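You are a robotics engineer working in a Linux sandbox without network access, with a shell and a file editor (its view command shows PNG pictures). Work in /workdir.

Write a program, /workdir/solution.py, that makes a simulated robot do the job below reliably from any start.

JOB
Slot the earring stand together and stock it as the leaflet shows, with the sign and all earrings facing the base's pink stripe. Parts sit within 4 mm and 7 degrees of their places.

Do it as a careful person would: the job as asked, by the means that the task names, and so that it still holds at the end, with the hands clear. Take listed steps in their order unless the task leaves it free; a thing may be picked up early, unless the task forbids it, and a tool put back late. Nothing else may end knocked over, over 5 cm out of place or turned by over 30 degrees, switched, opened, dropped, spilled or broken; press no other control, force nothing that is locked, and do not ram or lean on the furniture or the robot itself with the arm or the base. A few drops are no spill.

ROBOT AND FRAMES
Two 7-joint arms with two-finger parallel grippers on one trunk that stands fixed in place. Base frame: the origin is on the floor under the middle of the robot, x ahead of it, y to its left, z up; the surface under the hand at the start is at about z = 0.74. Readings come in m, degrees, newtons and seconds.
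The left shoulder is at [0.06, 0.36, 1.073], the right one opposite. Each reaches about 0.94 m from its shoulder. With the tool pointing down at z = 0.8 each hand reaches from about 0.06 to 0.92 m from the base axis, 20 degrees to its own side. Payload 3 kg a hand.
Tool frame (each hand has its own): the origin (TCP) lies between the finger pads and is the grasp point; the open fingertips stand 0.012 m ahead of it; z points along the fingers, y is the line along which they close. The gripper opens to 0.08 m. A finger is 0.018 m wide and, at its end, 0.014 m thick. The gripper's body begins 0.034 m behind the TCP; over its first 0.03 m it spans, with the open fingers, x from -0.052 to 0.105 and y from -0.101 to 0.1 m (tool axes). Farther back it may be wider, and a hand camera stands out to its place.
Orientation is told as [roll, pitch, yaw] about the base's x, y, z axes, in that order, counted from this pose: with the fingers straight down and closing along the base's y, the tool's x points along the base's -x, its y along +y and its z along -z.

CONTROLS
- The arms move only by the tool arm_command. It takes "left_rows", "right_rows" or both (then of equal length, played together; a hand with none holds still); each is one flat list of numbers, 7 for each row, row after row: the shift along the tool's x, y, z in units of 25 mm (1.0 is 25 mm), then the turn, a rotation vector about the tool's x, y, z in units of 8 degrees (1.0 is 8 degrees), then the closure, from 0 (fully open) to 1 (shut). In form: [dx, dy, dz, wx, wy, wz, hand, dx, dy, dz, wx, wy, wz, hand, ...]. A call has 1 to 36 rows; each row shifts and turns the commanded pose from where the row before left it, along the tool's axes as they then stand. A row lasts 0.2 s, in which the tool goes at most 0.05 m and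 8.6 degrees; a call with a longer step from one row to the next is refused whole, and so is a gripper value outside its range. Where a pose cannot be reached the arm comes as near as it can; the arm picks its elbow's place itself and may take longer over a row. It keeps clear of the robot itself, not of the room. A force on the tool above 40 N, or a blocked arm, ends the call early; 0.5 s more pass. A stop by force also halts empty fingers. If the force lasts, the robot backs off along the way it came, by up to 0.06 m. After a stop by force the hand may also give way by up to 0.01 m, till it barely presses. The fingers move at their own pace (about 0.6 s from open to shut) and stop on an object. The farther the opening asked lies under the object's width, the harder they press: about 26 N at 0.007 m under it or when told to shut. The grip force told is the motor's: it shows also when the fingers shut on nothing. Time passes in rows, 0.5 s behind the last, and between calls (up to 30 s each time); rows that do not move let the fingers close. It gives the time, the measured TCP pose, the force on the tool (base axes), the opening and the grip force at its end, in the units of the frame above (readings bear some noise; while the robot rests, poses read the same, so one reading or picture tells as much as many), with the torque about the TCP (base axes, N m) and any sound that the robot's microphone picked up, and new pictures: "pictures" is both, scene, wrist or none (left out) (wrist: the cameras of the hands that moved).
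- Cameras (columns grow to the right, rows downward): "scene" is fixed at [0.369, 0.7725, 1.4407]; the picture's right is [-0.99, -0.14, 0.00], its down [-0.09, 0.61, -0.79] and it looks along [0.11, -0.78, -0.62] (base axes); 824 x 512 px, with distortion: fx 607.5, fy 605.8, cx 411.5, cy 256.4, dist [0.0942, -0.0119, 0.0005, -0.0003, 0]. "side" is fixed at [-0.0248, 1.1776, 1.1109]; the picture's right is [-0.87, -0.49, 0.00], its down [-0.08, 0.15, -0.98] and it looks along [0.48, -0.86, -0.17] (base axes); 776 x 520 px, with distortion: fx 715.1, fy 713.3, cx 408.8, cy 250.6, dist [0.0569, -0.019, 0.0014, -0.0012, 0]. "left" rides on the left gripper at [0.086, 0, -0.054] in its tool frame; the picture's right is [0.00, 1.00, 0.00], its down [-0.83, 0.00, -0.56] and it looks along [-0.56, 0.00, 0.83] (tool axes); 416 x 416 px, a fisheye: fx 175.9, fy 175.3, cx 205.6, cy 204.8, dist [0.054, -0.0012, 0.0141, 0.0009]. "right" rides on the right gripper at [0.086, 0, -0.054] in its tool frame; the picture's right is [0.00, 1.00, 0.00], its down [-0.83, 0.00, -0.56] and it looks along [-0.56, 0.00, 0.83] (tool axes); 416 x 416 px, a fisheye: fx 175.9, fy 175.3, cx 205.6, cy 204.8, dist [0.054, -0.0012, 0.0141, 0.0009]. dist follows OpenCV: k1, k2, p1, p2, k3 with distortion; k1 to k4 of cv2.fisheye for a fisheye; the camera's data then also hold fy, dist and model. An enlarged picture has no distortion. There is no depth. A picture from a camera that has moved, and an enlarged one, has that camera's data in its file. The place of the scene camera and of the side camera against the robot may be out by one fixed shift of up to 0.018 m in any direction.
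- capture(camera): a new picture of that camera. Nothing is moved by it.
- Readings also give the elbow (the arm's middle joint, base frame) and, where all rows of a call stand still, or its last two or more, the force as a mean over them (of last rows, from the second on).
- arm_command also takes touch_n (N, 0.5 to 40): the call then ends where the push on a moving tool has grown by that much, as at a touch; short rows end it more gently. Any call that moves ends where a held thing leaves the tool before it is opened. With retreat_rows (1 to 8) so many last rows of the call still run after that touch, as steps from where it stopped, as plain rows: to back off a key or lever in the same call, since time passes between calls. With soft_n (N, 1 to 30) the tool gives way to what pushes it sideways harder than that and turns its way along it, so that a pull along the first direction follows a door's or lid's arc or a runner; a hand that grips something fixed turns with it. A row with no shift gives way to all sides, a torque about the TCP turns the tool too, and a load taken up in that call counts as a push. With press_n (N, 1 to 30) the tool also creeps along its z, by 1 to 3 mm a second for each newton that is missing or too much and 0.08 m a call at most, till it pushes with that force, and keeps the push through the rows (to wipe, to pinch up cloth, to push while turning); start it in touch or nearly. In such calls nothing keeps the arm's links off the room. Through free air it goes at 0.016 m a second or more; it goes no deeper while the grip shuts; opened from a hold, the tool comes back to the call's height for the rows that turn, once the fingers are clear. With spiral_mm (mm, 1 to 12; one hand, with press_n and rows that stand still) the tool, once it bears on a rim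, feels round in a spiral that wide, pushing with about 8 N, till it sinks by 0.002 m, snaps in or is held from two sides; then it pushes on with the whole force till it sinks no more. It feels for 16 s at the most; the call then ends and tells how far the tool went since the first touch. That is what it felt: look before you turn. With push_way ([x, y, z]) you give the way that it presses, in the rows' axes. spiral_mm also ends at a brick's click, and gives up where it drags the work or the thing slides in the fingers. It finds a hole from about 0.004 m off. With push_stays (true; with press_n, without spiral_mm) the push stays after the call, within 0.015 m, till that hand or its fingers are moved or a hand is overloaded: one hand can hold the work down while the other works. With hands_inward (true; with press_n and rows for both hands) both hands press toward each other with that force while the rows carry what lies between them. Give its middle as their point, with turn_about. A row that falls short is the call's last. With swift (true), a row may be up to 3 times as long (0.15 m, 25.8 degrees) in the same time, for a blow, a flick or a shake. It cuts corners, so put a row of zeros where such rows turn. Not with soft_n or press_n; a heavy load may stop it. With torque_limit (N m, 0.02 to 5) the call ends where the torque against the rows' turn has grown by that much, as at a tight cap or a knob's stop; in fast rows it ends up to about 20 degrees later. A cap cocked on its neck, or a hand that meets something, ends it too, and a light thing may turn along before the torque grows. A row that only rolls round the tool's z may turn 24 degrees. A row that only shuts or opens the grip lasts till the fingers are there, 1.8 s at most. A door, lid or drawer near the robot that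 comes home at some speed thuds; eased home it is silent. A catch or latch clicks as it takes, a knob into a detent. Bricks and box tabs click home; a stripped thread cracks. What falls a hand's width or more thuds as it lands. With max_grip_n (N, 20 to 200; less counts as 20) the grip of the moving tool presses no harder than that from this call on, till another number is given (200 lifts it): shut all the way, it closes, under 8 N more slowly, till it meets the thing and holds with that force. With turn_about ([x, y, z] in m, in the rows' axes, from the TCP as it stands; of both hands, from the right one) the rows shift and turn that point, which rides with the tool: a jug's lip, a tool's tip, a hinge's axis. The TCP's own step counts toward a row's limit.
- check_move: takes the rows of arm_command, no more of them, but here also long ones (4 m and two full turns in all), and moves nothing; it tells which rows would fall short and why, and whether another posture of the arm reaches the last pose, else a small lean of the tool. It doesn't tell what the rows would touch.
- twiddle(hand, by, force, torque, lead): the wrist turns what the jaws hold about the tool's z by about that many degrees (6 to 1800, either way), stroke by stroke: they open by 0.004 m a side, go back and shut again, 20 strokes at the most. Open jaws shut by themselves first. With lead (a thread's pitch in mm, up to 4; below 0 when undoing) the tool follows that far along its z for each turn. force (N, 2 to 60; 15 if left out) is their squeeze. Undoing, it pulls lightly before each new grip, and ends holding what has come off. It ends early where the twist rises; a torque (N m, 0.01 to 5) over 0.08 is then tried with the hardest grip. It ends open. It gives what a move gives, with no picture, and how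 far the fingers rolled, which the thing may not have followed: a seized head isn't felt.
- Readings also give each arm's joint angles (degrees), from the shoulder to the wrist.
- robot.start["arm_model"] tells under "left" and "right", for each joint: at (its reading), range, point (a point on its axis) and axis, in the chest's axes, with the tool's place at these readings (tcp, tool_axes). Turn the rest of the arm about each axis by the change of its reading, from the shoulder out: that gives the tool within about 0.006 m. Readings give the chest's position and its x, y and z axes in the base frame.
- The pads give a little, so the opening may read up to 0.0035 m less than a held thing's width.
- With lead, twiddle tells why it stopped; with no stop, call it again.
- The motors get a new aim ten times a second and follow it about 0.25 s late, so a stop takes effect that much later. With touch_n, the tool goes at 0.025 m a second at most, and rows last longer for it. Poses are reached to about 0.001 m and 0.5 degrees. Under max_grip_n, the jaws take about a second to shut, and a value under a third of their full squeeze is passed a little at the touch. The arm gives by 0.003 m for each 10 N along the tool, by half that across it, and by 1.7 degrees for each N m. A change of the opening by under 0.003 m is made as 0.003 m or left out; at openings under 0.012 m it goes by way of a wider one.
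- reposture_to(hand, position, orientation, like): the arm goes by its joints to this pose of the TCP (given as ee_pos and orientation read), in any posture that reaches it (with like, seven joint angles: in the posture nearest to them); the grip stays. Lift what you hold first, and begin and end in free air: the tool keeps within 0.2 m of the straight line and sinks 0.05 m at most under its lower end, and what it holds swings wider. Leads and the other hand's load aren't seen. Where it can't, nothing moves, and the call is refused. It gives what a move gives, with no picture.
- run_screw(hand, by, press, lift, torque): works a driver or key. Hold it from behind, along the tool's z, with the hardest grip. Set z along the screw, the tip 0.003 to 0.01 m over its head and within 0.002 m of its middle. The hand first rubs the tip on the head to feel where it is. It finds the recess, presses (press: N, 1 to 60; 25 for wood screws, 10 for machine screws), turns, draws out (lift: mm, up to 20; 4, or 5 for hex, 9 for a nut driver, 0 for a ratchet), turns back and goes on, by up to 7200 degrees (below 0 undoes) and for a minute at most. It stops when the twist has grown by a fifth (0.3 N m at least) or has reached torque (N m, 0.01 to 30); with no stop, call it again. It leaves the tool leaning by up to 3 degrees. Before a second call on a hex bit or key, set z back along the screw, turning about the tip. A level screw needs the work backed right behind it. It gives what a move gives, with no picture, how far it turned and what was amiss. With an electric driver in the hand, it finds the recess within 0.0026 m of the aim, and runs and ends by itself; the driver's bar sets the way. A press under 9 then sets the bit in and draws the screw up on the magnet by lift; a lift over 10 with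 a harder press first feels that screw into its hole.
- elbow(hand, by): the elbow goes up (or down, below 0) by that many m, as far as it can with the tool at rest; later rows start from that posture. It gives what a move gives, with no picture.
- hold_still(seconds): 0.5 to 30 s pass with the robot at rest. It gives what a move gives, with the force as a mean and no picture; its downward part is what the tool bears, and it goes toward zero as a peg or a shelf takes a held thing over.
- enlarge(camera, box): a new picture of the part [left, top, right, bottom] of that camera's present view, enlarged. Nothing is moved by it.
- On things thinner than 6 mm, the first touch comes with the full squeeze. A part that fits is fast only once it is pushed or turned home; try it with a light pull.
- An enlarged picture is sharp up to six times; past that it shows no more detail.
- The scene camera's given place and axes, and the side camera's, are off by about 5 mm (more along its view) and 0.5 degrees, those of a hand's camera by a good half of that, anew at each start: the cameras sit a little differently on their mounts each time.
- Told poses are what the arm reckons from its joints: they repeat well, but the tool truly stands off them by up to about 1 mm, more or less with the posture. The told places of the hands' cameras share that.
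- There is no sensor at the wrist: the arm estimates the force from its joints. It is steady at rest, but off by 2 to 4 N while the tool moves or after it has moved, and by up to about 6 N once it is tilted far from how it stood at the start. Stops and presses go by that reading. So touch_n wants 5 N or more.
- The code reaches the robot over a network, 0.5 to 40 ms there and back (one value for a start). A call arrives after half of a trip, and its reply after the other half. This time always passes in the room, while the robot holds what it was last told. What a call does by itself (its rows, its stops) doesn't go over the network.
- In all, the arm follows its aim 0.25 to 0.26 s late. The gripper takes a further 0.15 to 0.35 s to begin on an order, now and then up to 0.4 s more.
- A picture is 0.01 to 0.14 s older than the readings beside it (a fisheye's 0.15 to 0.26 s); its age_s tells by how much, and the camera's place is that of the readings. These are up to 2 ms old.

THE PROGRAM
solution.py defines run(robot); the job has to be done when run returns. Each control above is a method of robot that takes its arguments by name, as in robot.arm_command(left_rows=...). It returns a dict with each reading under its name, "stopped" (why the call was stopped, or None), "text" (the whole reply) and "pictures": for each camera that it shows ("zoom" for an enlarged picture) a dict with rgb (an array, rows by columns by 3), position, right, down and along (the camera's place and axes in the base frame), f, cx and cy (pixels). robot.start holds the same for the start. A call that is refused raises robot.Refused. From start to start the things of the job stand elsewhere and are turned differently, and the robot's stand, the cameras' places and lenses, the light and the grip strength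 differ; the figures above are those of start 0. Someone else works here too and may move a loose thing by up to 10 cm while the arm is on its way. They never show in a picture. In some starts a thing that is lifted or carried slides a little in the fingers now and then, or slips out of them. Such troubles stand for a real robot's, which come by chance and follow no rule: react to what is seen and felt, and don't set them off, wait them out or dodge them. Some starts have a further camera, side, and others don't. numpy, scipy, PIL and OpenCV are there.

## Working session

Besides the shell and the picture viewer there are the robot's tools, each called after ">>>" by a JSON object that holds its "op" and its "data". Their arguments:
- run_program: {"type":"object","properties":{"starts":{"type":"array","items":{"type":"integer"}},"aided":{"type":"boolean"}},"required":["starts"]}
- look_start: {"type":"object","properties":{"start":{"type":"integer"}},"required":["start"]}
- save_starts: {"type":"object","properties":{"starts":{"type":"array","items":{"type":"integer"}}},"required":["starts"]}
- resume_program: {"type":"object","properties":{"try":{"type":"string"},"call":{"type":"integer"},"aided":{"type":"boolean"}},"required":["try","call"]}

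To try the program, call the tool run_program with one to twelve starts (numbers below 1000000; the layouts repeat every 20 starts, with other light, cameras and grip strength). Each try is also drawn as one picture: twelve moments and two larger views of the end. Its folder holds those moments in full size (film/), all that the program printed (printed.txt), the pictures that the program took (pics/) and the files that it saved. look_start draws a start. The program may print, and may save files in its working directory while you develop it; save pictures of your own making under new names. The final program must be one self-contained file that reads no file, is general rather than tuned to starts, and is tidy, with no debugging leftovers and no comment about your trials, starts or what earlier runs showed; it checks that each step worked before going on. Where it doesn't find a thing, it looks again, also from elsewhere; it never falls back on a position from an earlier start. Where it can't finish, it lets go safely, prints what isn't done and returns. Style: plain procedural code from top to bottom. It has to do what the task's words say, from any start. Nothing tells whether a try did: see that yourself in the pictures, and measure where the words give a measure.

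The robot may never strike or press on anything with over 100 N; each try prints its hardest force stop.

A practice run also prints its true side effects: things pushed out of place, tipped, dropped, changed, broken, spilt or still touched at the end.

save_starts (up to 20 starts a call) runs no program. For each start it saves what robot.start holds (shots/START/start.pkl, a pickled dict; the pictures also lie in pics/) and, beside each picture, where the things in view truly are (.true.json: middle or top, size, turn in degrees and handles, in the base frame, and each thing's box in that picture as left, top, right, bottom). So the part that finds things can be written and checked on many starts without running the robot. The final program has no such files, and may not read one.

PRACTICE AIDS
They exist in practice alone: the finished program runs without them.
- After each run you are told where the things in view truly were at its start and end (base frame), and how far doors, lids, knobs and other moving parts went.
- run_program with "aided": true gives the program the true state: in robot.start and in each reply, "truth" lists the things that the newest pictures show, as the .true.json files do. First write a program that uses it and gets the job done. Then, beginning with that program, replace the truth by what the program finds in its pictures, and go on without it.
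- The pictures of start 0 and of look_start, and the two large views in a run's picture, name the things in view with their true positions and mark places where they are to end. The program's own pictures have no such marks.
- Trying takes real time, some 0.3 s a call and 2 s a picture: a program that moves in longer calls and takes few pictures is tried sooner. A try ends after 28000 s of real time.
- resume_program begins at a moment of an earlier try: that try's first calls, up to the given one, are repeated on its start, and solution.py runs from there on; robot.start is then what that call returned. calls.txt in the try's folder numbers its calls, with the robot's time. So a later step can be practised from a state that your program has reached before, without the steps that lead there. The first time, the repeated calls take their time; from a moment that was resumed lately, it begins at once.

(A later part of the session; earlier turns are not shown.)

```bash
cd /workdir; sed -n 561,1050p my/final_solution.py
```

```text
        raise Trouble('the robot refused a call (%s)' % refusal)
    state['readings'].update(reply)
    return reply


def tool(hand):
    """The measured pose of a hand's tool."""
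    readings = state['readings']
    pose = frame(*np.array(readings[hand + '_ee_pos']) * 1000 + state['reading error'][hand])
    pose[:3, :3] = Rotation.from_euler('xyz', readings[hand + '_orientation'], degrees=True).as_matrix()
    return pose @ DOWN


def gap_of(hand):
    return state['readings'][hand + '_finger_gap'] * 1000


def mind_load(hand, slipped):
    """Keeps track of the part that a hand holds, and notices when it is gone."""
    thing = state['held'][hand]
    if thing:
        thing['pose'] = tool(hand) @ thing['hold']
        if slipped or gap_of(hand) < 0.6 * thing['grasp']['width'] - 0.5:
            state['held'][hand] = None
            thing.update(lost=True, fallen=True)
            raise Trouble('the %s slipped out of the fingers' % thing['kind'])


def drive(hand, poses, step=45, **manner):
    """Moves the tool through the poses, so many mm a row at most. With touch_n it may end at a touch, and tells if it did."""
    rows, aim = [], state['aim'][hand]
    for pose in poses:
        start = aim
        count = int(np.ceil(max(*differ(start, pose) / (step, min(8, step)), 1)))
        for k in range(count):
            ahead = blend(start, pose, (k + 1) / count)
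            rows += [*six(inv(aim) @ ahead) / [25, 25, 25, 8, 8, 8], 1 - state['opening'][hand] / 80]
            aim = ahead
    for first in range(0, len(rows), 36 * 7):
        arguments = {hand + '_rows': [float(value) for value in rows[first:first + 36 * 7]]}
        stopped = call('arm_command', **arguments, **manner)['stopped']
        state['aim'][hand] = tool(hand) if stopped else aim
        mind_load(hand, 'left the tool' in (stopped or ''))
        mind_load(OTHER[hand], False)
        if stopped and 'touch_n' not in manner:
            raise Trouble('the arm was stopped')
        if stopped:
            return True
    return False


def keep_elbow_up(hand):
    """Swings the elbow back up once it has drifted outward or inward, where it might meet a wall."""
    elbow = np.array(state['readings'][hand + '_elbow']) * 1000 - shoulder(hand)
    wrist = apply(tool(hand), (0, 0, -150)) - shoulder(hand)
    if abs(elbow[0] * wrist[1] - elbow[1] * wrist[0]) / norm(wrist[:2]) > 40:
        try:
            call('elbow', hand=hand, by=0.2)
        except Trouble:
            return
        state['aim'][hand] = tool(hand)


def grip(hand, opening):
    state['opening'][hand] = opening
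    drive(hand, [state['aim'][hand]])


def settle_on(hand, goal, tolerance, point=(0, 0, 0)):
    """Brings a point of the tool to its goal as exactly as the joints allow: a load from above, empty fingers from behind."""
    way = np.array([0, 0, 1]) if state['held'][hand] else -goal[:3, 2]
    for attempt in range(8):
        miss = six(inv(goal) @ tool(hand))
        off = apply(tool(hand), point) - apply(goal, point)
        if max(norm(off[:2]), abs(off[2]) / 2, norm(miss[3:])) < tolerance + 0.04 * attempt:
            return
        aim = state['aim'][hand] @ frame(*-miss * (0.8 if norm(miss) < 3 else 1))
        if max(differ(aim, goal)) > 5:
            state['aim'][hand] = tool(hand)
            return
        drive(hand, [frame(*way * back) @ aim for back in (6, 4, 2, 0)], step=12)


def shoulder(hand):
    joint = state['readings']['arm_model'][hand]['point'][1]
    return (np.array(state['readings']['chest position']) + joint) * 1000


def posture(hand, pose):
    """With the elbow up: the distance from shoulder to wrist, and the roll, bend and turn of the wrist's three joints."""
    along, out = pose[:3, 2], apply(pose, (0, 0, -207)) - shoulder(hand)
    forearm = out
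    for _ in range(4):
        hinge = unit(np.cross(forearm, along))
        wrist = out - 88 * np.cross(along, hinge)
        length, elbow = norm(wrist), unit(np.cross((0, 0, 1), wrist))
        drop = np.arccos(np.clip((length ** 2 + 393 ** 2 - 327 ** 2) / (2 * length * 393), -1, 1)) + np.radians(12)
        forearm = (np.cos(drop) * wrist + np.sin(drop) * np.cross(elbow, wrist)) / length
    turn = wrap(45 * OUTWARD[hand] - angle_about(along, hinge, pose[:3, 1]))
    return length, angle_about(forearm, elbow, hinge), angle_about(hinge, forearm, along), turn


def strain(hand, pose):
    """Nothing for an easy pose, and 1 or more for one where the arm is all stretched, folded or twisted."""
    length, roll, bend, turn = posture(hand, pose)
    beyond = (length - 661) / 50, (222 - length) / 40, (abs(roll) - 85) / 30, (15 - bend) / 20, (abs(turn) - 115) / 40
    return (np.maximum(beyond, 0) ** 2).sum()


def surroundings(hand):
    """Points all through what a hand and its load may run into."""
    other = OTHER[hand]
    return np.r_[obstacles(state['held'][hand]), apply(tool(other), filled(hand_blocks(gap_of(other)), 15))]


def room(hand, pose, points):
    """How far the hand and its load would be from the points at this pose."""
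    held = state['held'][hand]
    load = clearance(*solids_of(held['shape'], raised(pose, -8) @ held['hold'])[0], points) if held else 40
    return min(clearance(pose, hand_blocks(max(gap_of(hand), state['opening'][hand])), points), load)


def backed_off(hand, pose, needed, least=0):
    """The first pose behind this one, along the tool, at which the hand has so much room."""
    points = surroundings(hand)
    for back in range(least, 200, 4):
        if room(hand, pose @ frame(z=-back), points) >= needed:
            break
    return pose @ frame(z=-back)


def swing_and_twist(pose):
    """The rotation vector by which a tool is swung from pointing down, and its yaw before that."""
    axis = np.cross((0, 0, -1), pose[:3, 2]) + 1e-9
    swing = unit(axis) * lean_of(pose @ DOWN)
    return swing, yaw_of(frame(0, 0, 0, *-swing) @ pose)


def way_across(hand, start, goal):
    """Poses from start to goal that turn the wrist the way round that its range allows."""
    ends = []
    for pose in (start, goal):
        x, y, _ = pose[:3, 3] - shoulder(hand)
        swing, twist = swing_and_twist(pose)
        _, roll, _, turn = posture(hand, pose)
        about = np.degrees(np.arctan2(y, x)) + turn - 45 * OUTWARD[hand] - roll / 2
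        ends.append(np.r_[pose[:3, 3], swing, about + wrap(twist - about)])
    change = ends[1] - ends[0]
    count = int(np.ceil(max(norm(change[:3]) / 44, (norm(change[3:6]) + abs(change[6])) / 7.9, 1)))
    return [frame(*values[:6]) @ frame(rz=values[6]) @ DOWN for values in np.linspace(*ends, count + 1)]


def unfolded(hand, way, ends, points):
    """The poses of a way, each moved away from the shoulder, where there is room, till the arm need not fold up."""
    lengths, poses = [posture(hand, end)[0] for end in ends], []
    for pose in way:
        least = min(250, *(length + differ(end, pose)[0] / 3 - 1 for length, end in zip(lengths, ends)))
        away = frame(*unit((apply(pose, (0, 0, -207)) - shoulder(hand)) * (1, 1, 0)) * 3)
        while posture(hand, pose)[0] < least and room(hand, away @ pose, points) > 15:
            pose = away @ pose
        poses.append(pose)
    return poses


def go(hand, goal, slack=8):
    """Takes the hand and its load up, across at the lowest height that is free, and down to the goal."""
    start, points = state['aim'][hand], surroundings(hand)
    needed = min(18, room(hand, start, points) - 1, room(hand, goal, points) - 1)
    for height in np.arange(min(start[2, 3], goal[2, 3], 1240), 1250, 15):
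        first, last = (raised(pose, max(height - pose[2, 3], 0)) for pose in (start, goal))
        across = unfolded(hand, way_across(hand, first, last), (start, goal), points)
        between = [blend(a, b, 0.5) for a, b in zip(across, across[1:])]
        if all(room(hand, pose, points) >= (needed if len(across) < 4 else 18) for pose in across + between):
            break
    rise, fall = (unfolded(hand, way_across(hand, a, b), (start, goal), points) if a[2, 3] != b[2, 3] else []
                  for a, b in ((start, first), (last, goal)))
    turn = sum(differ(a, b)[1] for a, b in zip(across, across[1:]))
    legs = [list(leg) for leg in np.array_split(np.array(across[1:]), int(max(len(across) / 15, turn / 36)) + 1)]
    legs[0] = rise[1:] + rise[-1:] + legs[0]
    legs[-1] += fall
    for leg in legs:
        drive(hand, leg)
        if len(across) > 3:
            keep_elbow_up(hand)
    state['aim'][hand] = tool(hand)
    if max(differ(tool(hand), goal)) > slack:
        raise Trouble('the hand fell short of its goal')


def park(hand):
    """Puts a hand aside, out of the other's way."""
    if not state['held'][hand]:
        state['opening'][hand] = 80
    pose = frame(420, stand()['pose'][1, 3] + 380 * OUTWARD[hand], 1070) @ DOWN
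    if max(differ(pose, tool(hand))) > 15:
        go(hand, backed_off(hand, pose, 25), slack=60)


# ---------------------------------------------------------------- looking

def told_place(picture):
    place = frame(*np.array(picture['position']) * 1000)
    place[:3, :3] = Rotation.from_matrix(np.c_[picture['right'], picture['down'], picture['along']]).as_matrix()
    return place


def view_of(hand, picture):
    """A picture of a hand's camera, with the camera's true place and what of the hands may be in the way."""
    pose = told_place(picture) @ inv(state['mount'][hand])
    state['reading error'][hand] += (pose - tool(hand))[:3, 3] * 0.6
    solids = [(pose, HAND_BODY + finger_blocks(gap_of(hand))), (tool(OTHER[hand]), hand_blocks(gap_of(OTHER[hand])))]
    return {'picture': picture, 'place': told_place(picture) @ state['lens error'][hand], 'solids': solids, 'tool': pose}


def look(hand, points, margin=8):
    """An enlarged view of these points from the hand's camera, taken at rest."""
    if state['rested'] != state['readings']['time']:
        state['rested'] = call('hold_still', seconds=0.5)['time']
    lens = state['lens'][hand]
    spots = pixels(lens, apply(inv(tool(hand) @ state['mount'][hand]), points))
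    size = lens['rgb'].shape[0]
    half = np.clip(np.ptp(spots, axis=0).max() / 2 + margin, size / 12, size / 3)
    middle = np.clip((spots.min(0) + spots.max(0)) / 2, half + 20, size - half - 20)
    box = [int(v) for v in np.r_[middle - half, middle + half]]
    return view_of(hand, call('enlarge', camera=hand, box=box)['pictures']['zoom'])


def watching(point, heading, height, back=0.0, pitch=0.0):
    """A tool pose with the camera at this height over a point, and so far back from it along the heading."""
    return frame(*point, rz=heading) @ frame(-back, 0, height, ry=-pitch) @ DOWN @ frame(-86, 0, 54)


# ---------------------------------------------------------------- finding the things

WORKTOP = (250, 850, -560, 480)
VANTAGES = ({'left': (270, 230), 'right': (280, -290)}, {'left': (330, 320), 'right': (350, -250)},
            {'left': (240, 170), 'right': (320, -340)})
COLOURS = ('purple', 'teal', 'yellow')
LABEL = frame(0, -2, 42, rx=90)
PINK_STRIPS = {'base': frame(0, -78), 'sign tray': LABEL}
CARD_FACE = np.array([(x, -0.75, z) for x in (-12, -6, 0, 6, 12) for z in (46, 50)])
ALIKE = {'rail': [frame(rx=turn) for turn in (90, 180, 270)], 'sign': [frame(ry=180)]}


def levelled(pose, height):
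    return frame(*pose[:2, 3], height, rz=yaw_of(pose))


def corners(area, height):
    return np.array([(x, y, height) for x in area[:2] for y in area[2:]], float)


def square(point, half):
    return point[0] - half, point[0] + half, point[1] - half, point[1] + half


def overlook(vantage, pitch=0):
    """Takes both hands high over the table's near edge. With a pitch, the left camera looks farther ahead."""
    for hand in sorted(OTHER, key=lambda hand: tool(hand)[1, 3] * OUTWARD[hand]):
        height = 450 if state['held'][hand] else 375
        go(hand, watching((*vantage[hand], TABLE), 0, height, 0, pitch * (hand == 'left')), slack=60)


def wide_views():
    return [look(hand, corners((300, 800, y * OUTWARD[hand] - 150, y * OUTWARD[hand] + 150), TABLE), margin=0)
            for hand in OTHER for y in (60, 380)]


def recognise(views, holder, model, poses):
    """Where the views show the base or a tray standing, at or near one of these level poses; the first are the likelier."""
    def rating(found):
        strip = PINK_STRIPS.get(holder['kind'])
        return found['support'] + (0 if strip is None else np.clip(pinkness(views, found['pose'] @ strip), -0.2, 0.15))

    fits = [fit(views, model, pose, (6, 4, 2, 0.3, 0.3, 2)) for pose in poses]
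    best = fits[int(np.argmax([rating(found) - 0.03 * np.sqrt(index) for index, found in enumerate(fits)]))]
    if best['support'] < 0.3:
        raise Trouble('the %s was not found' % holder['kind'])
    return levelled(best['pose'], poses[0][2, 3])


def find_leaflet(vantage):
    """The leaflet is the sheet, leaning back from the robot, that is whiter than all around it."""
    def rim(inset):
        x, low, high = 210 - inset, 4 + inset, 306 - inset
        edges = ring([(-x, 0, low), (x, 0, low), (x, 0, high), (-x, 0, high)])
        return apply(frame(rx=-30), [np.linspace(a, b, 8, endpoint=False) for a, b in edges]).reshape(-1, 3)

    overlook(vantage, pitch=30)
    views = [look('left', np.r_[corners((550, 850, -100, 520), TABLE), [(900, 200, 1020)]], margin=0)]
    spots = np.stack(np.meshgrid(np.arange(450, 1000, 8), np.arange(-150, 500, 12), [TABLE]), -1).reshape(-1, 1, 3)
    peaks = []
    for yaw in np.arange(-135, -45, 3):
        inner, outer = (colours_at(views, spots + apply(frame(rz=yaw), rim(inset))).min(-1) for inset in (10, -14))
        contrast = np.clip(inner - outer, -20, 30).mean(1)
        peaks.append((contrast.max(), yaw, contrast.argmax()))
    _, yaw, index = max(peaks)
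    found = fit(views, LEAFLET, frame(*spots[index, 0], rz=yaw), (10, 8, 1, 0.1, 0.1, 2.5))
    if found['support'] < 0.4:
        raise Trouble('the leaflet was not found')
    return {**make('leaflet', LEAFLET), 'pose': levelled(found['pose'], TABLE)}


def find_fixtures(vantage):
    """Finds the leaflet, the base, and the two trays with the parts that stand in them."""
    leaflet, base = find_leaflet(vantage), make('base', BASE)
    card_tray, sign_tray = make('card tray', CARD_TRAY), make('sign tray', SIGN_TRAY)
    overlook(vantage)
    views = wide_views()
    for thing, model, height, half_turn in ((base, BASE, 20, frame(rz=180)), (card_tray, KIT, 18, frame(87, rz=180)),
                                            (sign_tray, SIGN_KIT, 4, frame(y=-168, rz=180))):
        poses = search(views, model, TABLE + height, WORKTOP, (-180, 180), 7)
        thing['pose'] = recognise(views, thing, model, [pose @ turn for pose in poses for turn in (np.eye(4), half_turn)])
    state['things'] = [base, card_tray, sign_tray, leaflet, make('sign', SIGN, sign_tray, np.eye(4))]
    state['things'] += [make('side', SIDE, card_tray, nest) for nest in SIDE_NESTS]
    state['things'] += [make('card', CARD, card_tray, nest) for nest in CARD_NESTS]


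def calibrate(hand):
    """Finds how the hand's camera sits on its mount from four views of the base."""
    base, marks = stand(), []
    park(OTHER[hand])
    x, y, _ = base['pose'][:3, 3] - shoulder(hand)
    middle = np.degrees(np.arctan2(y, x)) - 25 * OUTWARD[hand]
    for turn, height, back, aside in ((0, 240, 140, 80), (0, 240, 140, -80), (70, 190, 80, 0), (-70, 190, 80, 0)):
        pose = watching(base['pose'][:3, 3], middle + turn * OUTWARD[hand], height, back) @ frame(y=aside)
        go(hand, backed_off(hand, pose, 25), slack=60)
        view = look(hand, outline(base))
        found = fit_widely([view], BASE, base['pose'], (4, 4, 2.5, 0.4, 0.4, 1.2), solids_around(base))
        if found['support'] < 0.5:
            raise Trouble('the base is not where it was')
        base['pose'] = levelled(found['pose'], TABLE + 20)
        marks += found['marks']

    def misses(values):
        pose = base['pose'] @ frame(*values[6:9], rz=values[9])
        return np.concatenate([((pixels(view['picture'], apply(inv(view['place'] @ frame(*values[:6])) @ pose, points))
                                 - spots) * normals).sum(1) for view, points, spots, normals in marks] + [values[8:9] * 3])

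    values = least_squares(misses, np.zeros(10), loss='soft_l1', f_scale=0.4).x
    state['lens error'][hand] = state['lens error'][hand] @ frame(*values[:6])
    base['pose'] = base['pose'] @ frame(*values[6:8], rz=values[9])


def refine(holder, hands=('left', 'right')):
    """Corrects the pose of a thing that stands on the table from enlarged views, and returns these."""
    model = whole(holder)
    views = [look(hand, apply(holder['pose'], model['points']), 10) for hand in hands]
    found = fit_widely(views, model, holder['pose'], (4, 4, 1, 0.1, 0.1, 1.5), solids_around(holder, *parts_on(holder)))
    if found['support'] < 0.33:
        raise Trouble('the %s was not found' % holder['kind'])
    relocate(holder, levelled(found['pose'], holder['pose'][2, 3]))
    return views


def read_colours(views):
    """Sorts the cards into three of each colour."""
    cards = unused('card')
    red, green, blue = np.log([np.median(colours_at(views, apply(card['pose'], CARD_FACE)), axis=0) + 5 for card in cards]).T
    marks = np.array([blue - green, green - red, (red + green) / 2 - blue])
    for colour, mark in zip(COLOURS, marks):
        for index in np.argsort(mark)[-3:]:
            cards[index]['colour'] = colour
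    if any(card['colour'] is None for card in cards):
        raise Trouble('the colours of the cards are not clear')


def views_around(point, reach, hands):
    """Three views of the table around a point, from different sides, by the nearest of these hands."""
    hand = min(hands, key=lambda hand: norm(point - shoulder(hand)))
    park(OTHER[hand])
    state['opening'][hand] = 80
    x, y, _ = point - shoulder(hand)
    ahead, options, chosen, views = np.degrees(np.arctan2(y, x)), [], [], []
    for turn in np.arange(-120, 121, 20) + state['chance'].uniform(-10, 10):
        pose = backed_off(hand, watching((*point[:2], TABLE), ahead + turn, 280 + reach / 2, 170 + reach / 4), 30)
        options.append((strain(hand, pose) + max(abs(pose[1, 3]) - 420, 0) / 50 + abs(turn) / 200, turn, pose))
    for _, turn, pose in sorted(options, key=lambda option: option[0]):
        if len(chosen) < 3 and all(abs(turn - other) > 50 for other, _ in chosen):
            chosen.append((turn, pose))
    for _, pose in sorted(chosen, key=lambda choice: choice[0]):
        go(hand, pose, slack=200)
        views.append(look(hand, np.r_[corners(square(point, reach + 30), TABLE), corners(square(point, 60), TABLE + 170)], margin=0))
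    return views


def fit_loose(views, thing, pose, factors=(1,)):
    """Fits a part that may lie in any way, though not inside another thing."""
    model = thing['shape']
    found = fit_widely(views, model, pose, (3, 3, 3, 2, 2, 2), solids_around(thing), pose @ frame(*model['middle']), factors)
    if (distances(*solids_of(model, found['pose'])[0], obstacles(thing)) < 1).sum() > 0.3 * len(model['body']):
        found['support'] = 0
    return found


def weigh(views, thing, pose, seats):
    """Fits a lost part and rates the result. Of a plate's two faces, the front is the pink one, or else the one that was."""
    found, options = fit_loose(views, thing, pose), []
    for turn in (0, 180) if thing['kind'] in ('sign', 'card') else (0,):
        pose = found['pose'] @ frame(rz=turn)
        pink = pinkness(views, pose @ LABEL, solids_around()) if thing['kind'] == 'sign' else 0
        taken = [(holder, place) for holder, place in seats if all(differ(pose, holder['pose'] @ place) < (3, 4))]
        bonus = np.clip(pink, -0.2, 0.15) + 0.1 * bool(taken) - differ(pose, thing['pose'])[1] / 6000
        options.append({**found, 'pose': pose, 'seats': taken, 'merit': (found['support'] - 0.45 + bonus) * found['count']})
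    return max(options, key=lambda found: found['merit'])


def find_part(views, thing, point, reach, places, least):
    """Finds a lost part in the views: where it was, at one of these places on the stand, or lying around the point.

    Guesses that come to nothing were drawn to other edges, which the next round leaves aside.
    """
    views, model = [{**view, 'known': known_edges(view, known())} for view in views], thing['shape']
    seats = [(stand(), place) for place in places] + ([(thing['on'], thing['place'])] if thing['on'] else [])
    poses, decoys, middle = [holder['pose'] @ place for holder, place in seats] + [thing['home']], [], frame(*model['middle'])
    for _ in range(3):
        guesses = rummage(views, model, point, reach, known() + decoys)
        best = max((weigh(views, thing, pose, seats) for pose in poses + guesses), key=lambda found: found['merit'])
        for turns in ([frame(rx=turn) for turn in (-20, 20)], ALIKE.get(thing['kind'], [])):
            others = [weigh(views, thing, best['pose'] @ middle @ turn @ inv(middle), seats) for turn in turns]
            best = max([best] + others, key=lambda found: found['merit'])
        if best['support'] > least and best['count'] > 0.4 * len(model['points']):
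            thing.update(lost=False, on=None, pose=best['pose'], home=best['pose'])
            for holder, place in best['seats']:
                thing.update(on=holder, place=place, pose=holder['pose'] @ place)
            break
        decoys += [{**thing, 'pose': pose} for pose in guesses]


def find_lost(places=()):
    """Looks for the parts whose pose is not known, first near where they were last and then farther around."""
    hands = [hand for hand in OTHER if not state['held'][hand]]
    for reach, least in ((150, 0.66), (150, 0.66), (260, 0.6), (150, 0.55)):
        lost = [thing for thing in state['things'] if thing['lost']]
        if lost:
            point = apply(lost[0]['pose'], lost[0]['shape']['middle'])
            views = views_around(point, reach, hands)
            for thing in lost:
                find_part(views, thing, point, reach, places if thing is lost[0] else (), least)
    if any(thing['lost'] for thing in state['things']):
        raise Trouble('a part was not found')


def from_any_vantage(step):
    """Tries a step of looking from one vantage point after another."""
    for vantage in VANTAGES[:-1]:
        try:
            return step(vantage)
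        except Trouble:
            continue
    return step(VANTAGES[-1])


def survey(vantage):
    """Finds all things."""
    find_fixtures(vantage)
    for hand in OTHER:
        calibrate(hand)
    _, card_tray, sign_tray, leaflet, sign = state['things'][:5]
    overlook(vantage)
    read_colours(refine(card_tray))
    if fit(refine(sign_tray), SIGN, sign['pose'], (1, 1, 0.5, 0.5, 0.1, 0.5), solids_around(sign))['support'] < 0.42:
        raise Trouble('the sign was not found')
    overlook(vantage, pitch=30)
    refine(leaflet, ['left'])
    state['things'] += [{**make('rail', RAIL, sign_tray, frame(0, y, 25)), 'on': None, 'lost': True} for y in (-110, -55, -165)]
    find_lost()


def survey_again(vantage):
    """Finds the stand and the trays anew, for when they may have been moved, and notes the loose parts that are gone."""
    overlook(vantage)
    views = wide_views()
    for holder in state['things'][:3]:
        if holder is stand() or parts_on(holder):
            model, pose, yaw = whole(holder), holder['pose'], yaw_of(holder['pose'])
            poses = search(views, model, pose[2, 3], square(pose[:3, 3], 130), (yaw - 45, yaw + 45), 2)
            relocate(holder, recognise(views, holder, model, [pose] + poses))
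            refine(holder)
    for thing in known(*state['things'][:4], *state['held'].values()):
        if thing['on'] is None and fit_loose(views, thing, thing['pose'])['support'] < 0.45:
            thing['lost'] = True


def begin(robot):
    start = robot.start
    state.update({'robot': robot, 'readings': dict(start), 'things': [], 'grasps': {}, 'rested': None,
                  'chance': np.random.default_rng(0)})
    state['reading error'] = {hand: np.zeros(3) for hand in OTHER}
    state['aim'] = {hand: tool(hand) for hand in OTHER}
```

```bash
cd /workdir; sed -n 1051,1540p my/final_solution.py
```

```text
    state['opening'] = {hand: 80 for hand in OTHER}
    state['held'] = {hand: None for hand in OTHER}
    state['lens'] = {hand: start['pictures'][hand] for hand in OTHER}
    state['lens error'] = {hand: np.eye(4) for hand in OTHER}
    state['mount'] = {hand: inv(tool(hand)) @ told_place(state['lens'][hand]) for hand in OTHER}
    for hand in OTHER:
        state['mount'][hand][:3, 3] = 86, 0, -54
        drive(hand, [raised(tool(hand), max(1060 - tool(hand)[2, 3], 0))])


# ---------------------------------------------------------------- choosing and taking a part

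KINDS = {
    'side': {'travel': 12, 'entry': 12, 'spread': (2, 2, 0.7, 0.2, 0.5, 1.5)},
    'rail': {'travel': 12, 'entry': 12},
    'sign': {'travel': 30, 'entry': 15, 'spread': (2, 2, 0.7, 1, 0.1, 1.5)},
    'card': {'spread': (2, 2, 0.5, 2, 0.2, 1.5)},
}
ALONG_RAIL = (0, -25, 25, -48, 48, -72, 72, -95, 95)
# Where each part can be pinched: spots whose y is the line of closing, how far behind them the tool may stop,
# the part's width there, and the opening. The first way holds it well enough for putting it in.
PINCHES = {
    'side': [([frame(0, 72, 152, rz=90)], (0,), 6, 24),
             ([frame(0, y, z, rz=90) for y, z in ((72, 115), (72, 70), (72, 12), (38, 78), (-4, 44), (-50, 10), (0, 0))], (0,), 6, 22),
             ([frame(0, 72, z) for z in (110, 130, 155)], (8, 10), 24, 36),
             ([frame(0, -46, 16, rx=90)], (8, 10), 32, 44)],
    'rail': [([frame(x, 0, -7.5) for x in ALONG_RAIL], (8, 10.5, 12.5), 26, 35),
             ([frame(x, 0, -7.5, rx=90) for x in ALONG_RAIL], (8, 14), 15, 26)],
    'sign': [([frame(x, 0, 44) for x in (0, -25, 25, -50, 50, -75, 75)], (0, 6, 11), 4, 22),
             ([frame(x, 0, z) for x, z in ((0, 8), (-55, 8), (55, 8), (-90, 30), (90, 30))], (0, 8), 4, 20),
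             ([frame(x, 0, 26, rx=90) for x in (0, -35, 35, -65, 65)], (8, 10), 52, 66)],
    'card': [([frame(0, 0, 55)], (0,), 1.5, 16)],
}


def grasps_of(thing):
    """All the tool poses, in a part's own axes, at which the hand fits round it, each with a price."""
    kind, grasps = thing['kind'], []
    for index, (spots, backs, width, opening) in enumerate(PINCHES[kind]):
        for spot, angle, back, flip in product(spots, [0] if kind == 'card' else range(0, 360, 12), backs, (0, 180)):
            pose = spot @ frame(ry=angle) @ frame(z=back, rz=flip) @ DOWN
            if distances(pose, approach_blocks(opening), thing['shape']['body']).min() > 3:
                price = (spot[0, 3] / 50) ** 2 + (back - backs[0]) / 6 + (flip / 180 if kind == 'side' else 0) + min(index, 1)
                grasps.append({'pose': pose, 'width': width, 'opening': opening, 'firm': index == 0, 'price': price})
    return grasps


def rough_grasps(thing):
    """Grasps that are somewhat askew, and so may find room where the proper ones find none."""
    grasps, body = [], thing['shape']['body']
    for grasp in state['grasps'][thing['kind']]:
        half = grasp['width'] / 2
        pads = [[(-7, 7, way * half - 4, way * half + 4, -9, 9)] for way in (-1, 1)]
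        for x, z, rx, rz in state['chance'].uniform(-1, 1, (30, 4)) * (10, 8, 22, 6):
            pose = grasp['pose'] @ frame(x, 0, z, rx, 0, rz)
            if (lean_of(thing['pose'] @ pose @ DOWN) < 60 and not any(distances(pose, pad, body).min() for pad in pads)
                    and distances(pose, approach_blocks(grasp['opening']), body).min() > 2):
                grasps.append({**grasp, 'pose': pose, 'firm': False, 'price': grasp['price'] + abs(rx) / 8})
    return grasps


def ways_to_hold(pose, grasps, steepest, points):
    """Each hand and grasp that has room when the part is at this pose, with what it costs: (cost, hand, grasp)."""
    ways = []
    for grasp in grasps:
        goal = pose @ grasp['pose']
        lean = lean_of(goal @ DOWN)
        free = clearance(goal, approach_blocks(grasp['opening']), points) if lean < steepest else 0
        for hand in OTHER if free > 1 else ():
            cost = grasp['price'] / 2 + (lean / 28) ** 2 + 10 * max(1 - free / 6, 0) ** 2
            cost += 4 * max(strain(hand, goal), strain(hand, goal @ frame(z=-50))) + norm(goal[:2, 3] - shoulder(hand)[:2]) / 2000
            ways.append((cost, hand, grasp))
    return ways


def meeting(giver, given, taken):
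    """The easiest pose of a part for passing it from one hand's grasp to the other's, with what it costs."""
    up, across = -unit(given[:3, 2] + taken[:3, 2]), unit(taken[:3, 2] - given[:3, 2]) * OUTWARD[giver]
    middle = np.r_[np.c_[np.cross(across, up), across, up, (given + taken)[:3, 3] / 2], [(0, 0, 0, 1)]]
    options = []
    for x, rx, ry, rz in product((430, 530), (-20, 0, 20), (-25, 0, 25), (-30, 0, 30)):
        pose = frame(x, 0, 1150, rx, ry, rz) @ inv(middle)
        cost = strain(giver, pose @ given) + strain(OTHER[giver], pose @ taken @ frame(z=-30))
        options.append((8 * cost + norm((rx, ry, rz)) / 50, pose))
    return min(options, key=lambda option: option[0])


def plan(things, places):
    """The easiest way to bring one of the parts to one of the places, passing it from hand to hand if need be.

    A part that has fallen goes first, as it may lie in the way of the others.
    """
    kind = things[0]['kind']
    if kind not in state['grasps']:
        state['grasps'][kind] = grasps_of(things[0])
    grasps, picks = state['grasps'][kind], []
    for thing in things:
        for cost, hand, grasp in ways_to_hold(thing['pose'], grasps, 60, obstacles(thing)):
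            crossing = -apply(thing['pose'] @ grasp['pose'], (0, 0, -150))[1] * OUTWARD[hand]
            picks.append((cost + max(crossing - 100, 0) / 20 - 40 * thing['fallen'], hand, grasp, thing))
    picks = [(0, hand, thing['grasp'], thing) for hand, thing in state['held'].items() if thing] or picks
    points = np.zeros((0, 3)) if kind == 'card' else obstacles(*things)
    puts = [(*way, place) for place in places
            for way in ways_to_hold(stand()['pose'] @ place, [grasp for grasp in grasps if grasp['firm']], 27, points)]
    pairs = [(pick[0] + put[0] + 14 * (pick[1] != put[1]), pick, put) for pick in picks for put in puts
             if (pick[2] is put[2] if pick[1] == put[1] else -0.75 < pick[2]['pose'][:3, 2] @ put[2]['pose'][:3, 2] < 0.5)]
    best, least, meetings, body = None, 50, 0, filled(approach_blocks(35), 12)
    for cost, (_, hand, grasp, thing), (_, last_hand, last_grasp, place) in sorted(pairs, key=lambda pair: pair[0]):
        if cost >= least:
            break
        extra, pose = 0, None
        if hand != last_hand:
            apart = distances(grasp['pose'], hand_blocks(grasp['opening']), apply(last_grasp['pose'], body)).min()
            if apart < 10 or meetings > 60:
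                continue
            extra, pose = meeting(hand, grasp['pose'], last_grasp['pose'])
            extra, meetings = extra + max(30 - apart, 0) / 5, meetings + 1
        if cost + extra < least:
            best, least = (thing, place, (hand, grasp), pose, (last_hand, last_grasp)), cost + extra
    if not best:
        return None
    return best


def look_closely(hand, thing, grasp):
    """Corrects a part's pose from just behind its grasp: from one side if it stands in its nest, else from two."""
    nested, options, views = thing['on'] is not None and 'spread' in KINDS[thing['kind']], [], []
    for aside in (-40, 40) if nested else (-40, 40, 0):
        pose = backed_off(hand, thing['pose'] @ grasp['pose'] @ frame(y=aside), 22, least=44)
        options.append((100 * strain(hand, pose) + norm(pose[:2, 3]) / 10 - abs(aside) / 4, pose))
    for _, pose in sorted(options, key=lambda option: option[0])[:1 if nested else 2]:
        go(hand, pose, slack=30)
        views.append(look(hand, outline(thing), margin=15))
    if nested:
        found = fit_widely(views, thing['shape'], thing['pose'], KINDS[thing['kind']]['spread'], solids_around(thing))
        foot = frame(*apply(found['pose'], (0, 0, 5)), rz=yaw_of(found['pose']))
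        upright = [foot @ frame(rx=lean) @ frame(z=-5) for lean in ((0, -3, 3) if thing['kind'] == 'card' else (0,))]
        found['pose'] = min(upright, key=lambda pose: max(strain(hand, pose @ grasp['pose'] @ frame(z=-30)), 0.03))
    else:
        found = fit_loose(views, thing, thing['pose'], (0.5, 1, 2.5))
    if found['support'] < 0.45:
        thing['lost'] = thing is not state['held'][OTHER[hand]]
        raise Trouble('the %s is not where it was' % thing['kind'])
    thing['pose'] = found['pose']


def way_out(thing, solids, rises):
    """The direction, rising by one of these slopes, in which a part and these other solids meet the fewest neighbours."""
    points, options = obstacles(thing), []
    points = points[norm(points - thing['pose'][:3, 3], axis=1) < 400]
    for heading, rise in product(range(0, 360, 15), rises):
        way = frame(rz=heading)[:3, :3] @ frame(ry=-rise)[:3, 0]
        shifts = [way * min(length, 90) + (0, 0, max(length - 90, 3)) for length in range(10, 200, 12)]
        met = sum(np.exp(-distances(frame(*shift) @ pose, blocks, points) / 3).sum()
                  for shift in shifts for pose, blocks in solids + solids_of(thing['shape'], thing['pose']))
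        options.append((met - 20 * way[2] - 10 * way[0], way))
    return min(options, key=lambda option: option[0])[1]


def take(hand, thing, grasp):
    """Grips a part, after a close look at it, and frees it from where it lies or from the other hand."""
    other = OTHER[hand]
    passed = state['held'][other] is thing
    if not passed:
        park(other)
    state['opening'][hand] = grasp['opening']
    look_closely(hand, thing, grasp)
    goal = thing['pose'] @ grasp['pose']
    if clearance(goal, approach_blocks(grasp['opening']), obstacles(thing)) < -1:
        raise Trouble('there is no room to grip the %s' % thing['kind'])
    if passed:
        thing['hold'] = inv(tool(other)) @ thing['pose']
    go(hand, backed_off(hand, goal, 12, least=30))
    if not drive(hand, [goal], step=5, touch_n=8) and grasp['firm']:
        settle_on(hand, goal, 0.5)
    if differ(tool(hand), goal)[0] > 6:
        raise Trouble('the fingers did not get round the %s' % thing['kind'])
    grip(hand, 0)
    if abs(gap_of(hand) - grasp['width'] + 0.4) > 0.8 + grasp['width'] / 15:
        thing['lost'] = not passed
        raise Trouble('the %s was missed' % thing['kind'])
    if passed:
        state['held'][other] = None
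        grip(other, thing['grasp']['opening'])
        drive(other, [state['aim'][other] @ frame(z=-70)], step=15)
    x, _, z, _, tilt, _ = six(inv(tool(hand)) @ goal)
    thing.update(hold=frame(x, 0, z, ry=tilt) @ inv(grasp['pose']), grasp=grasp, on=None)
    state['held'][hand] = thing
    if thing['fallen'] and not passed:
        way = way_out(thing, [(tool(hand), hand_blocks(gap_of(hand)))], (90, 60, 25))
        drive(hand, [frame(*way * 90) @ state['aim'][hand]], step=8)
    else:
        drive(hand, [raised(state['aim'][hand], 18)], step=6)
    park(other)


def back_away():
    """Draws the empty hands back from whatever is between their fingers."""
    for hand in OTHER:
        if not state['held'][hand] and gap_of(hand) < 75:
            grip(hand, min(gap_of(hand) + 8, 80))
            drive(hand, [state['aim'][hand] @ frame(z=-45)], step=15)


def set_down(hand):
    """Lowers the held part onto a free spot, until it touches, and lets go of it."""
    thing, start = state['held'][hand], state['aim'][hand]
    points, load = obstacles(thing), outline(thing)
    tall, options = points[points[:, 2] > TABLE + 16, :2], []
    for x, y in product(np.arange(stand()['pose'][0, 3] - 25, 900, 25), range(-375, 376, 25)):
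        pose = frame(*(x, y) - load[:, :2].mean(0), TABLE + 45 - load[:, 2].min()) @ start
        pose = raised(pose, max(40 - clearance(pose, hand_blocks(80), points[:0]), 0))
        options.append((50 * strain(hand, pose) - min(norm(tall - (x, y), axis=1).min(), 190) + differ(pose, start)[0] / 20, pose))
    go(hand, min(options, key=lambda option: option[0])[1], slack=60)
    drive(hand, [raised(state['aim'][hand], -80)], step=4, touch_n=8)
    thing.update(lost=True, fallen=True)
    state['held'][hand] = None
    back_away()


def drag(thing):
    """Slides a part into the open under the shut fingertips."""
    body, points, options = apply(thing['pose'], thing['shape']['body']), obstacles(thing), []
    shift, chance = way_out(thing, [], [0]) * 90, state['chance']
    for spot in chance.choice(body, 1500):
        pose = frame(*spot, *chance.uniform(-40, 40, 2)) @ frame(z=20, rz=chance.uniform(0, 360)) @ DOWN
        if distances(pose, hand_blocks(0), body).min() > 2 and distances(pose, [(-4, 4, -4, 4, 0, 22)], body).min() == 0:
            free = min(clearance(frame(*shift * share - (0, 0, 6)) @ pose, hand_blocks(0), points) for share in (0, 0.3, 0.6, 1))
            cost = 30 * max(1 - free / 6, 0) + (lean_of(pose @ DOWN) / 28) ** 2 + norm(spot - body.mean(0)) / 25
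            options += [(cost + 8 * strain(hand, pose) + max(-spot[1] * OUTWARD[hand], 0) / 30, hand, pose) for hand in OTHER]
    cost, hand, pose = min(options, key=lambda option: option[0])
    if cost > 30:
        raise Trouble('the %s cannot be reached' % thing['kind'])
    park(OTHER[hand])
    state['opening'][hand] = 0
    go(hand, backed_off(hand, pose, 12, least=30))
    drive(hand, [pose, raised(pose, -12)], step=4, touch_n=6)
    drive(hand, [frame(*shift) @ state['aim'][hand]], step=5, press_n=6, push_way=(-pose[2, :3]).tolist())
    state['aim'][hand] = tool(hand)
    thing.update(lost=True, fallen=True, pose=frame(*shift) @ thing['pose'])
    back_away()


def lay_out(things):
    """Moves a part that lies too awkwardly for its step to a free spot, in whatever way the fingers can get at it."""
    thing = max(things, key=lambda thing: thing['fallen'])
    if not any(state['held'].values()):
        if thing['kind'] == 'card':
            raise Trouble('the card cannot be reached')
        ways = ways_to_hold(thing['pose'], rough_grasps(thing), 60, obstacles(thing))
        if not ways:
            return drag(thing)
        _, hand, grasp = min(ways, key=lambda way: way[0])
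        take(hand, thing, grasp)
    set_down(max(OTHER, key=lambda hand: bool(state['held'][hand])))


def release(hand, place, opening):
    """Opens the fingers, and takes note that the part now sits at this place on the stand."""
    state['held'][hand].update(on=stand(), place=place, pose=stand()['pose'] @ place)
    state['held'][hand] = None
    grip(hand, opening)


# ---------------------------------------------------------------- putting parts into the stand

SLOT_DEPTH = 10
LOOSE = 6
NUDGES = ((0, 0), (0, 0), (0, 0.6), (0, -0.6), (-0.9, 0), (0.9, 0))


def check_hold(hand):
    """Sees with the hand's own camera how the part sits in the fingers, where it may have slid.

    That camera sees a plate edge on: its long edges tell where it is across, its steps and corners where it is along.
    """
    thing = state['held'][hand]
    model, hold = thing['shape'], thing['hold']
    points = outline(thing, hold)
    view = look(hand, apply(tool(hand), points[points[:, 0] > -25]), margin=14)
    pose, spread = view['tool'] @ hold, (0.7, 0.4, 2, 0.1, 0.8, 0.1)
    pivot = view['tool'] @ frame(ry=np.degrees(np.arctan2(-hold[0, 2], -hold[2, 2])))
    if thing['kind'] != 'card':
        view['solids'] = [(view['tool'], finger_blocks(gap_of(hand)))]
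    if thing['kind'] != 'rail':
        pose = fit([view], model, pose, (0, 0.4, 0, 0.1, 0, 0.1), pivot=pivot)['pose']
        spread = (0.3, 0.2, 2, 0.1, 0.2, 0.1)
    if thing['kind'] == 'card':
        ends = abs(model['ways'] @ hold[1, :3]) > 0.9
        model = {**model, 'points': model['points'][ends].repeat(3, 0), 'ways': model['ways'][ends].repeat(3, 0)}
        spread = (0.3, 0, 2, 0, 0.2, 0)
    found = fit_widely([view], model, pose, spread, pivot=pivot, factors=[(1, 1, along, 1, 1, 1) for along in (1, 2.5, 6)])
    if thing['kind'] == 'card' and (found['support'] < 0.5 or differ(pose, found['pose'])[0] > 1.5):
        found = fit_widely([view], model, pose, spread, pivot=pivot, factors=(2.5, 6))
    thing['pose'] = found['pose'] if found['support'] > (0.45 if thing['kind'] == 'card' else 0.3) else pose
    thing['hold'] = inv(view['tool']) @ thing['pose']


def locate_stand(view, but=None):
    """Corrects the stand's pose from a view of it."""
    parts = [part for part in parts_on(stand()) if part['kind'] in ('side', 'rail') and part is not but]
    model = joined([(np.eye(4), BASE)] + [(part['place'], part['shape']) for part in parts])
    found = fit([view], model, stand()['pose'], (2, 2, 0.7, 0.05, 0.05, 0.7), solids_around(stand(), *parts))
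    if found['support'] < 0.4:
        raise Trouble('the stand is not where it was')
    relocate(stand(), found['pose'])


def hover(hand, pose, points):
    """Takes the held part to a pose above its place, checks how it is held, and looks at these points of the stand."""
    go(hand, pose @ inv(state['held'][hand]['hold']))
    check_hold(hand)
    view = look(hand, points, margin=20)
    locate_stand(view)
    return view


def put(hand, place):
    """Lowers a side, a rail or the sign into its place and lets go of it."""
    thing = state['held'][hand]
    travel, entry = KINDS[thing['kind']]['travel'], KINDS[thing['kind']]['entry']
    for nudge in NUDGES:
        hover(hand, raised(stand()['pose'] @ place, travel + 20), outline(thing, stand()['pose'] @ place))
        goal, left = stand()['pose'] @ place @ inv(thing['hold']) @ frame(*nudge), travel + 4
        settle_on(hand, raised(goal, left), 0.3, thing['hold'][:3, 3])
        for force in (8, 18):
            drive(hand, [raised(state['aim'][hand], -left - 0.5)], step=2.5, touch_n=force)
            left = (tool(hand) - goal)[2, 3]
            if not 1.5 < left < entry - 4:
                break
        if left < entry - 4:
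            break
    else:
        raise Trouble('the %s does not go in' % thing['kind'])
    release(hand, place, thing['grasp']['width'] + 9)
    above = raised(state['aim'][hand], 50)
    front = apply(stand()['pose'], (0, -200, 0))
    drive(hand, [above, min((above @ frame(y=aside) for aside in (-40, 40)), key=lambda pose: norm(pose[:3, 3] - front))], step=15)


def card_entry(slot, lean):
    """The pose of a card that leans forward by so much, with its lower edge as deep in the slot as it will go."""
    depth = min(1.2 + 0.45 / np.tan(np.radians(lean)), 5)
    return slot @ frame(z=-2, rx=lean) @ frame(z=2 - depth)


def card_finish(slot, hold, lean):
    """The tool pose at which the tip of the opened front finger has pushed a card upright in its slot."""
    tip = apply(inv(hold), (0, 0, 12))[2]
    return slot @ frame(0, -0.7, 58 - SLOT_DEPTH - 3.5, rx=lean) @ frame(0, LOOSE / 2, -tip) @ inv(hold)


def least_lean(pose_at, points):
    for lean in np.arange(3, 35.0):
        if all(clearance(raised(pose_at(lean), up), hand_blocks(LOOSE), points) > 2.5 for up in (0, 5, 10, 15, 25)):
            return lean
    raise Trouble('there is no room for the hand')


def put_card(hand, place):
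    """Sets a card into its slot leaning forward, so that the hand clears the sign, and pushes it upright till it drops."""
    card = state['held'][hand]
    points = np.concatenate([outline(thing) for thing in known(card) if thing['kind'] != 'side'])
    rail = min((part for part in parts_on(stand()) if part['kind'] == 'rail'), key=lambda part: abs(part['place'][1, 3] - place[1, 3]))

    def slot():
        return rail['pose'] @ inv(rail['place']) @ place @ frame(z=SLOT_DEPTH)

    def lean():
        return least_lean(lambda angle: card_entry(slot(), angle) @ inv(card['hold']), points)

    drift = np.zeros(3)
    for nudge in NUDGES:
        view = hover(hand, raised(card_entry(slot() @ frame(y=-4), lean()), 16), outline(rail))
        found = fit([view], RAIL, rail['pose'], (0.25, 0.25, 0.1, 0.05, 0.02, 0.1), solids_around(rail))
        rail['pose'] = found['pose']
        angle = lean()
        entry = card_entry(slot() @ frame(*nudge - drift[:2]), angle)
        depth = (slot() - entry)[2, 3]
        settle_on(hand, raised(entry, depth + 2.5) @ inv(card['hold']), 0.3, card['hold'][:3, 3])
        above = (tool(hand) @ card['hold'] - entry)[2, 3]
        drive(hand, [raised(state['aim'][hand], -above - 0.4)], step=1.5, touch_n=8)
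        drift = (inv(slot()) @ (tool(hand) @ card['hold'] - entry))[:3, 3]
        if drift[2] < max(0.8, depth - 2.4):
            break
    else:
        raise Trouble('the card does not go in')
    release(hand, place, LOOSE)
    bias = inv(tool(hand)) @ state['aim'][hand]
    if angle > 4:
        last = least_lean(lambda angle: card_finish(slot(), card['hold'], angle), points)
        drive(hand, [card_finish(slot(), card['hold'], max(last, angle)) @ bias], step=2.5)
    drive(hand, [state['aim'][hand] @ frame(z=-25)], step=8)
    drive(hand, [slot() @ frame(0, -55, 36) @ card['grasp']['pose']])


def check_seated(hand, thing):
    """Makes sure, with the hand's camera, that the part is all the way down in its place."""
    view = look(hand, outline(thing), margin=20)
    locate_stand(view, thing)
    spread = (1.5, 0.5, 3, 2, 4, 0.5) if thing['kind'] == 'card' else (1, 1, 2, 1, 1, 1)
    found = fit([view], thing['shape'], thing['pose'], spread, solids_around(thing))
    backward = thing['kind'] == 'sign' and pinkness([view], found['pose'] @ LABEL) < -0.05
    if found['support'] < 0.4 or any(differ(thing['pose'], found['pose']) > (3, 6)) or backward:
        raise Trouble('the %s does not sit right' % thing['kind'])


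# ---------------------------------------------------------------- the job

ATTEMPTS = 8


def leaflet_steps():
    """The parts in the order of the leaflet: name, kind, colour, and the poses on the stand that will do."""
    steps = [('a side', 'side', None, [frame(x)]) for x in (-SIDE_X, SIDE_X)]
    steps += [('a rail', 'rail', None, [frame(0, y, z + 15, rz=turn) for turn in (0, 180)]) for y, z in TIERS]
    steps += [('the sign', 'sign', None, [frame(0, POST_Y, POST_TOP - 30)])]
    return steps + [('a %s card' % colour, 'card', colour, [frame(x, y, z + 15 - SLOT_DEPTH)])
                    for colour, (y, z) in zip(COLOURS, TIERS[::-1]) for x in COLUMNS]


def parts_at(places):
    return [part for part in parts_on(stand()) if any(part['place'] is place for place in places)]


def fit_part(kind, colour, places):
    """Brings one part to its place. Where something goes amiss, it looks at the table anew and tries again."""
    for attempt in range(ATTEMPTS):
        try:
            if attempt:
                back_away()
                from_any_vantage(survey_again)
                find_lost(places)
            if parts_at(places):
                return
            things = [part for part in unused(kind) if part['colour'] == colour]
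            way = plan(things, places)
            if not way:
                lay_out(things)
                raise Trouble('the %s lay too awkwardly' % kind)
            thing, place, first, pose, last = way
            if not state['held'][first[0]]:
                take(first[0], thing, first[1])
            if pose is not None:
                go(first[0], pose @ first[1]['pose'], slack=20)
                take(last[0], thing, last[1])
            (put_card if kind == 'card' else put)(last[0], place)
            check_seated(last[0], thing)
            return
        except Trouble:
            for part in parts_at(places):
                part.update(lost=True, fallen=True)
            if attempt == ATTEMPTS - 1:
                raise


def leave():
    """Ends with both hands empty and clear of the things."""
    back_away()
    for hand in OTHER:
        if state['held'][hand]:
            park(OTHER[hand])
            set_down(hand)
    for hand in sorted(OTHER, key=lambda hand: tool(hand)[1, 3] * OUTWARD[hand]):
        park(hand)


def run(robot):
    steps = leaflet_steps()
    try:
        begin(robot)
        from_any_vantage(survey)
        while steps:
            fit_part(*steps[0][1:])
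            steps.pop(0)
    except Trouble as trouble:
        print('Stopped, because %s. Not done: %s.' % (trouble, ', '.join(step[0] for step in steps)))
    try:
        if state['things']:
            leave()
    except Trouble as trouble:
        print('The hands could not be put aside, because %s.' % trouble)
```

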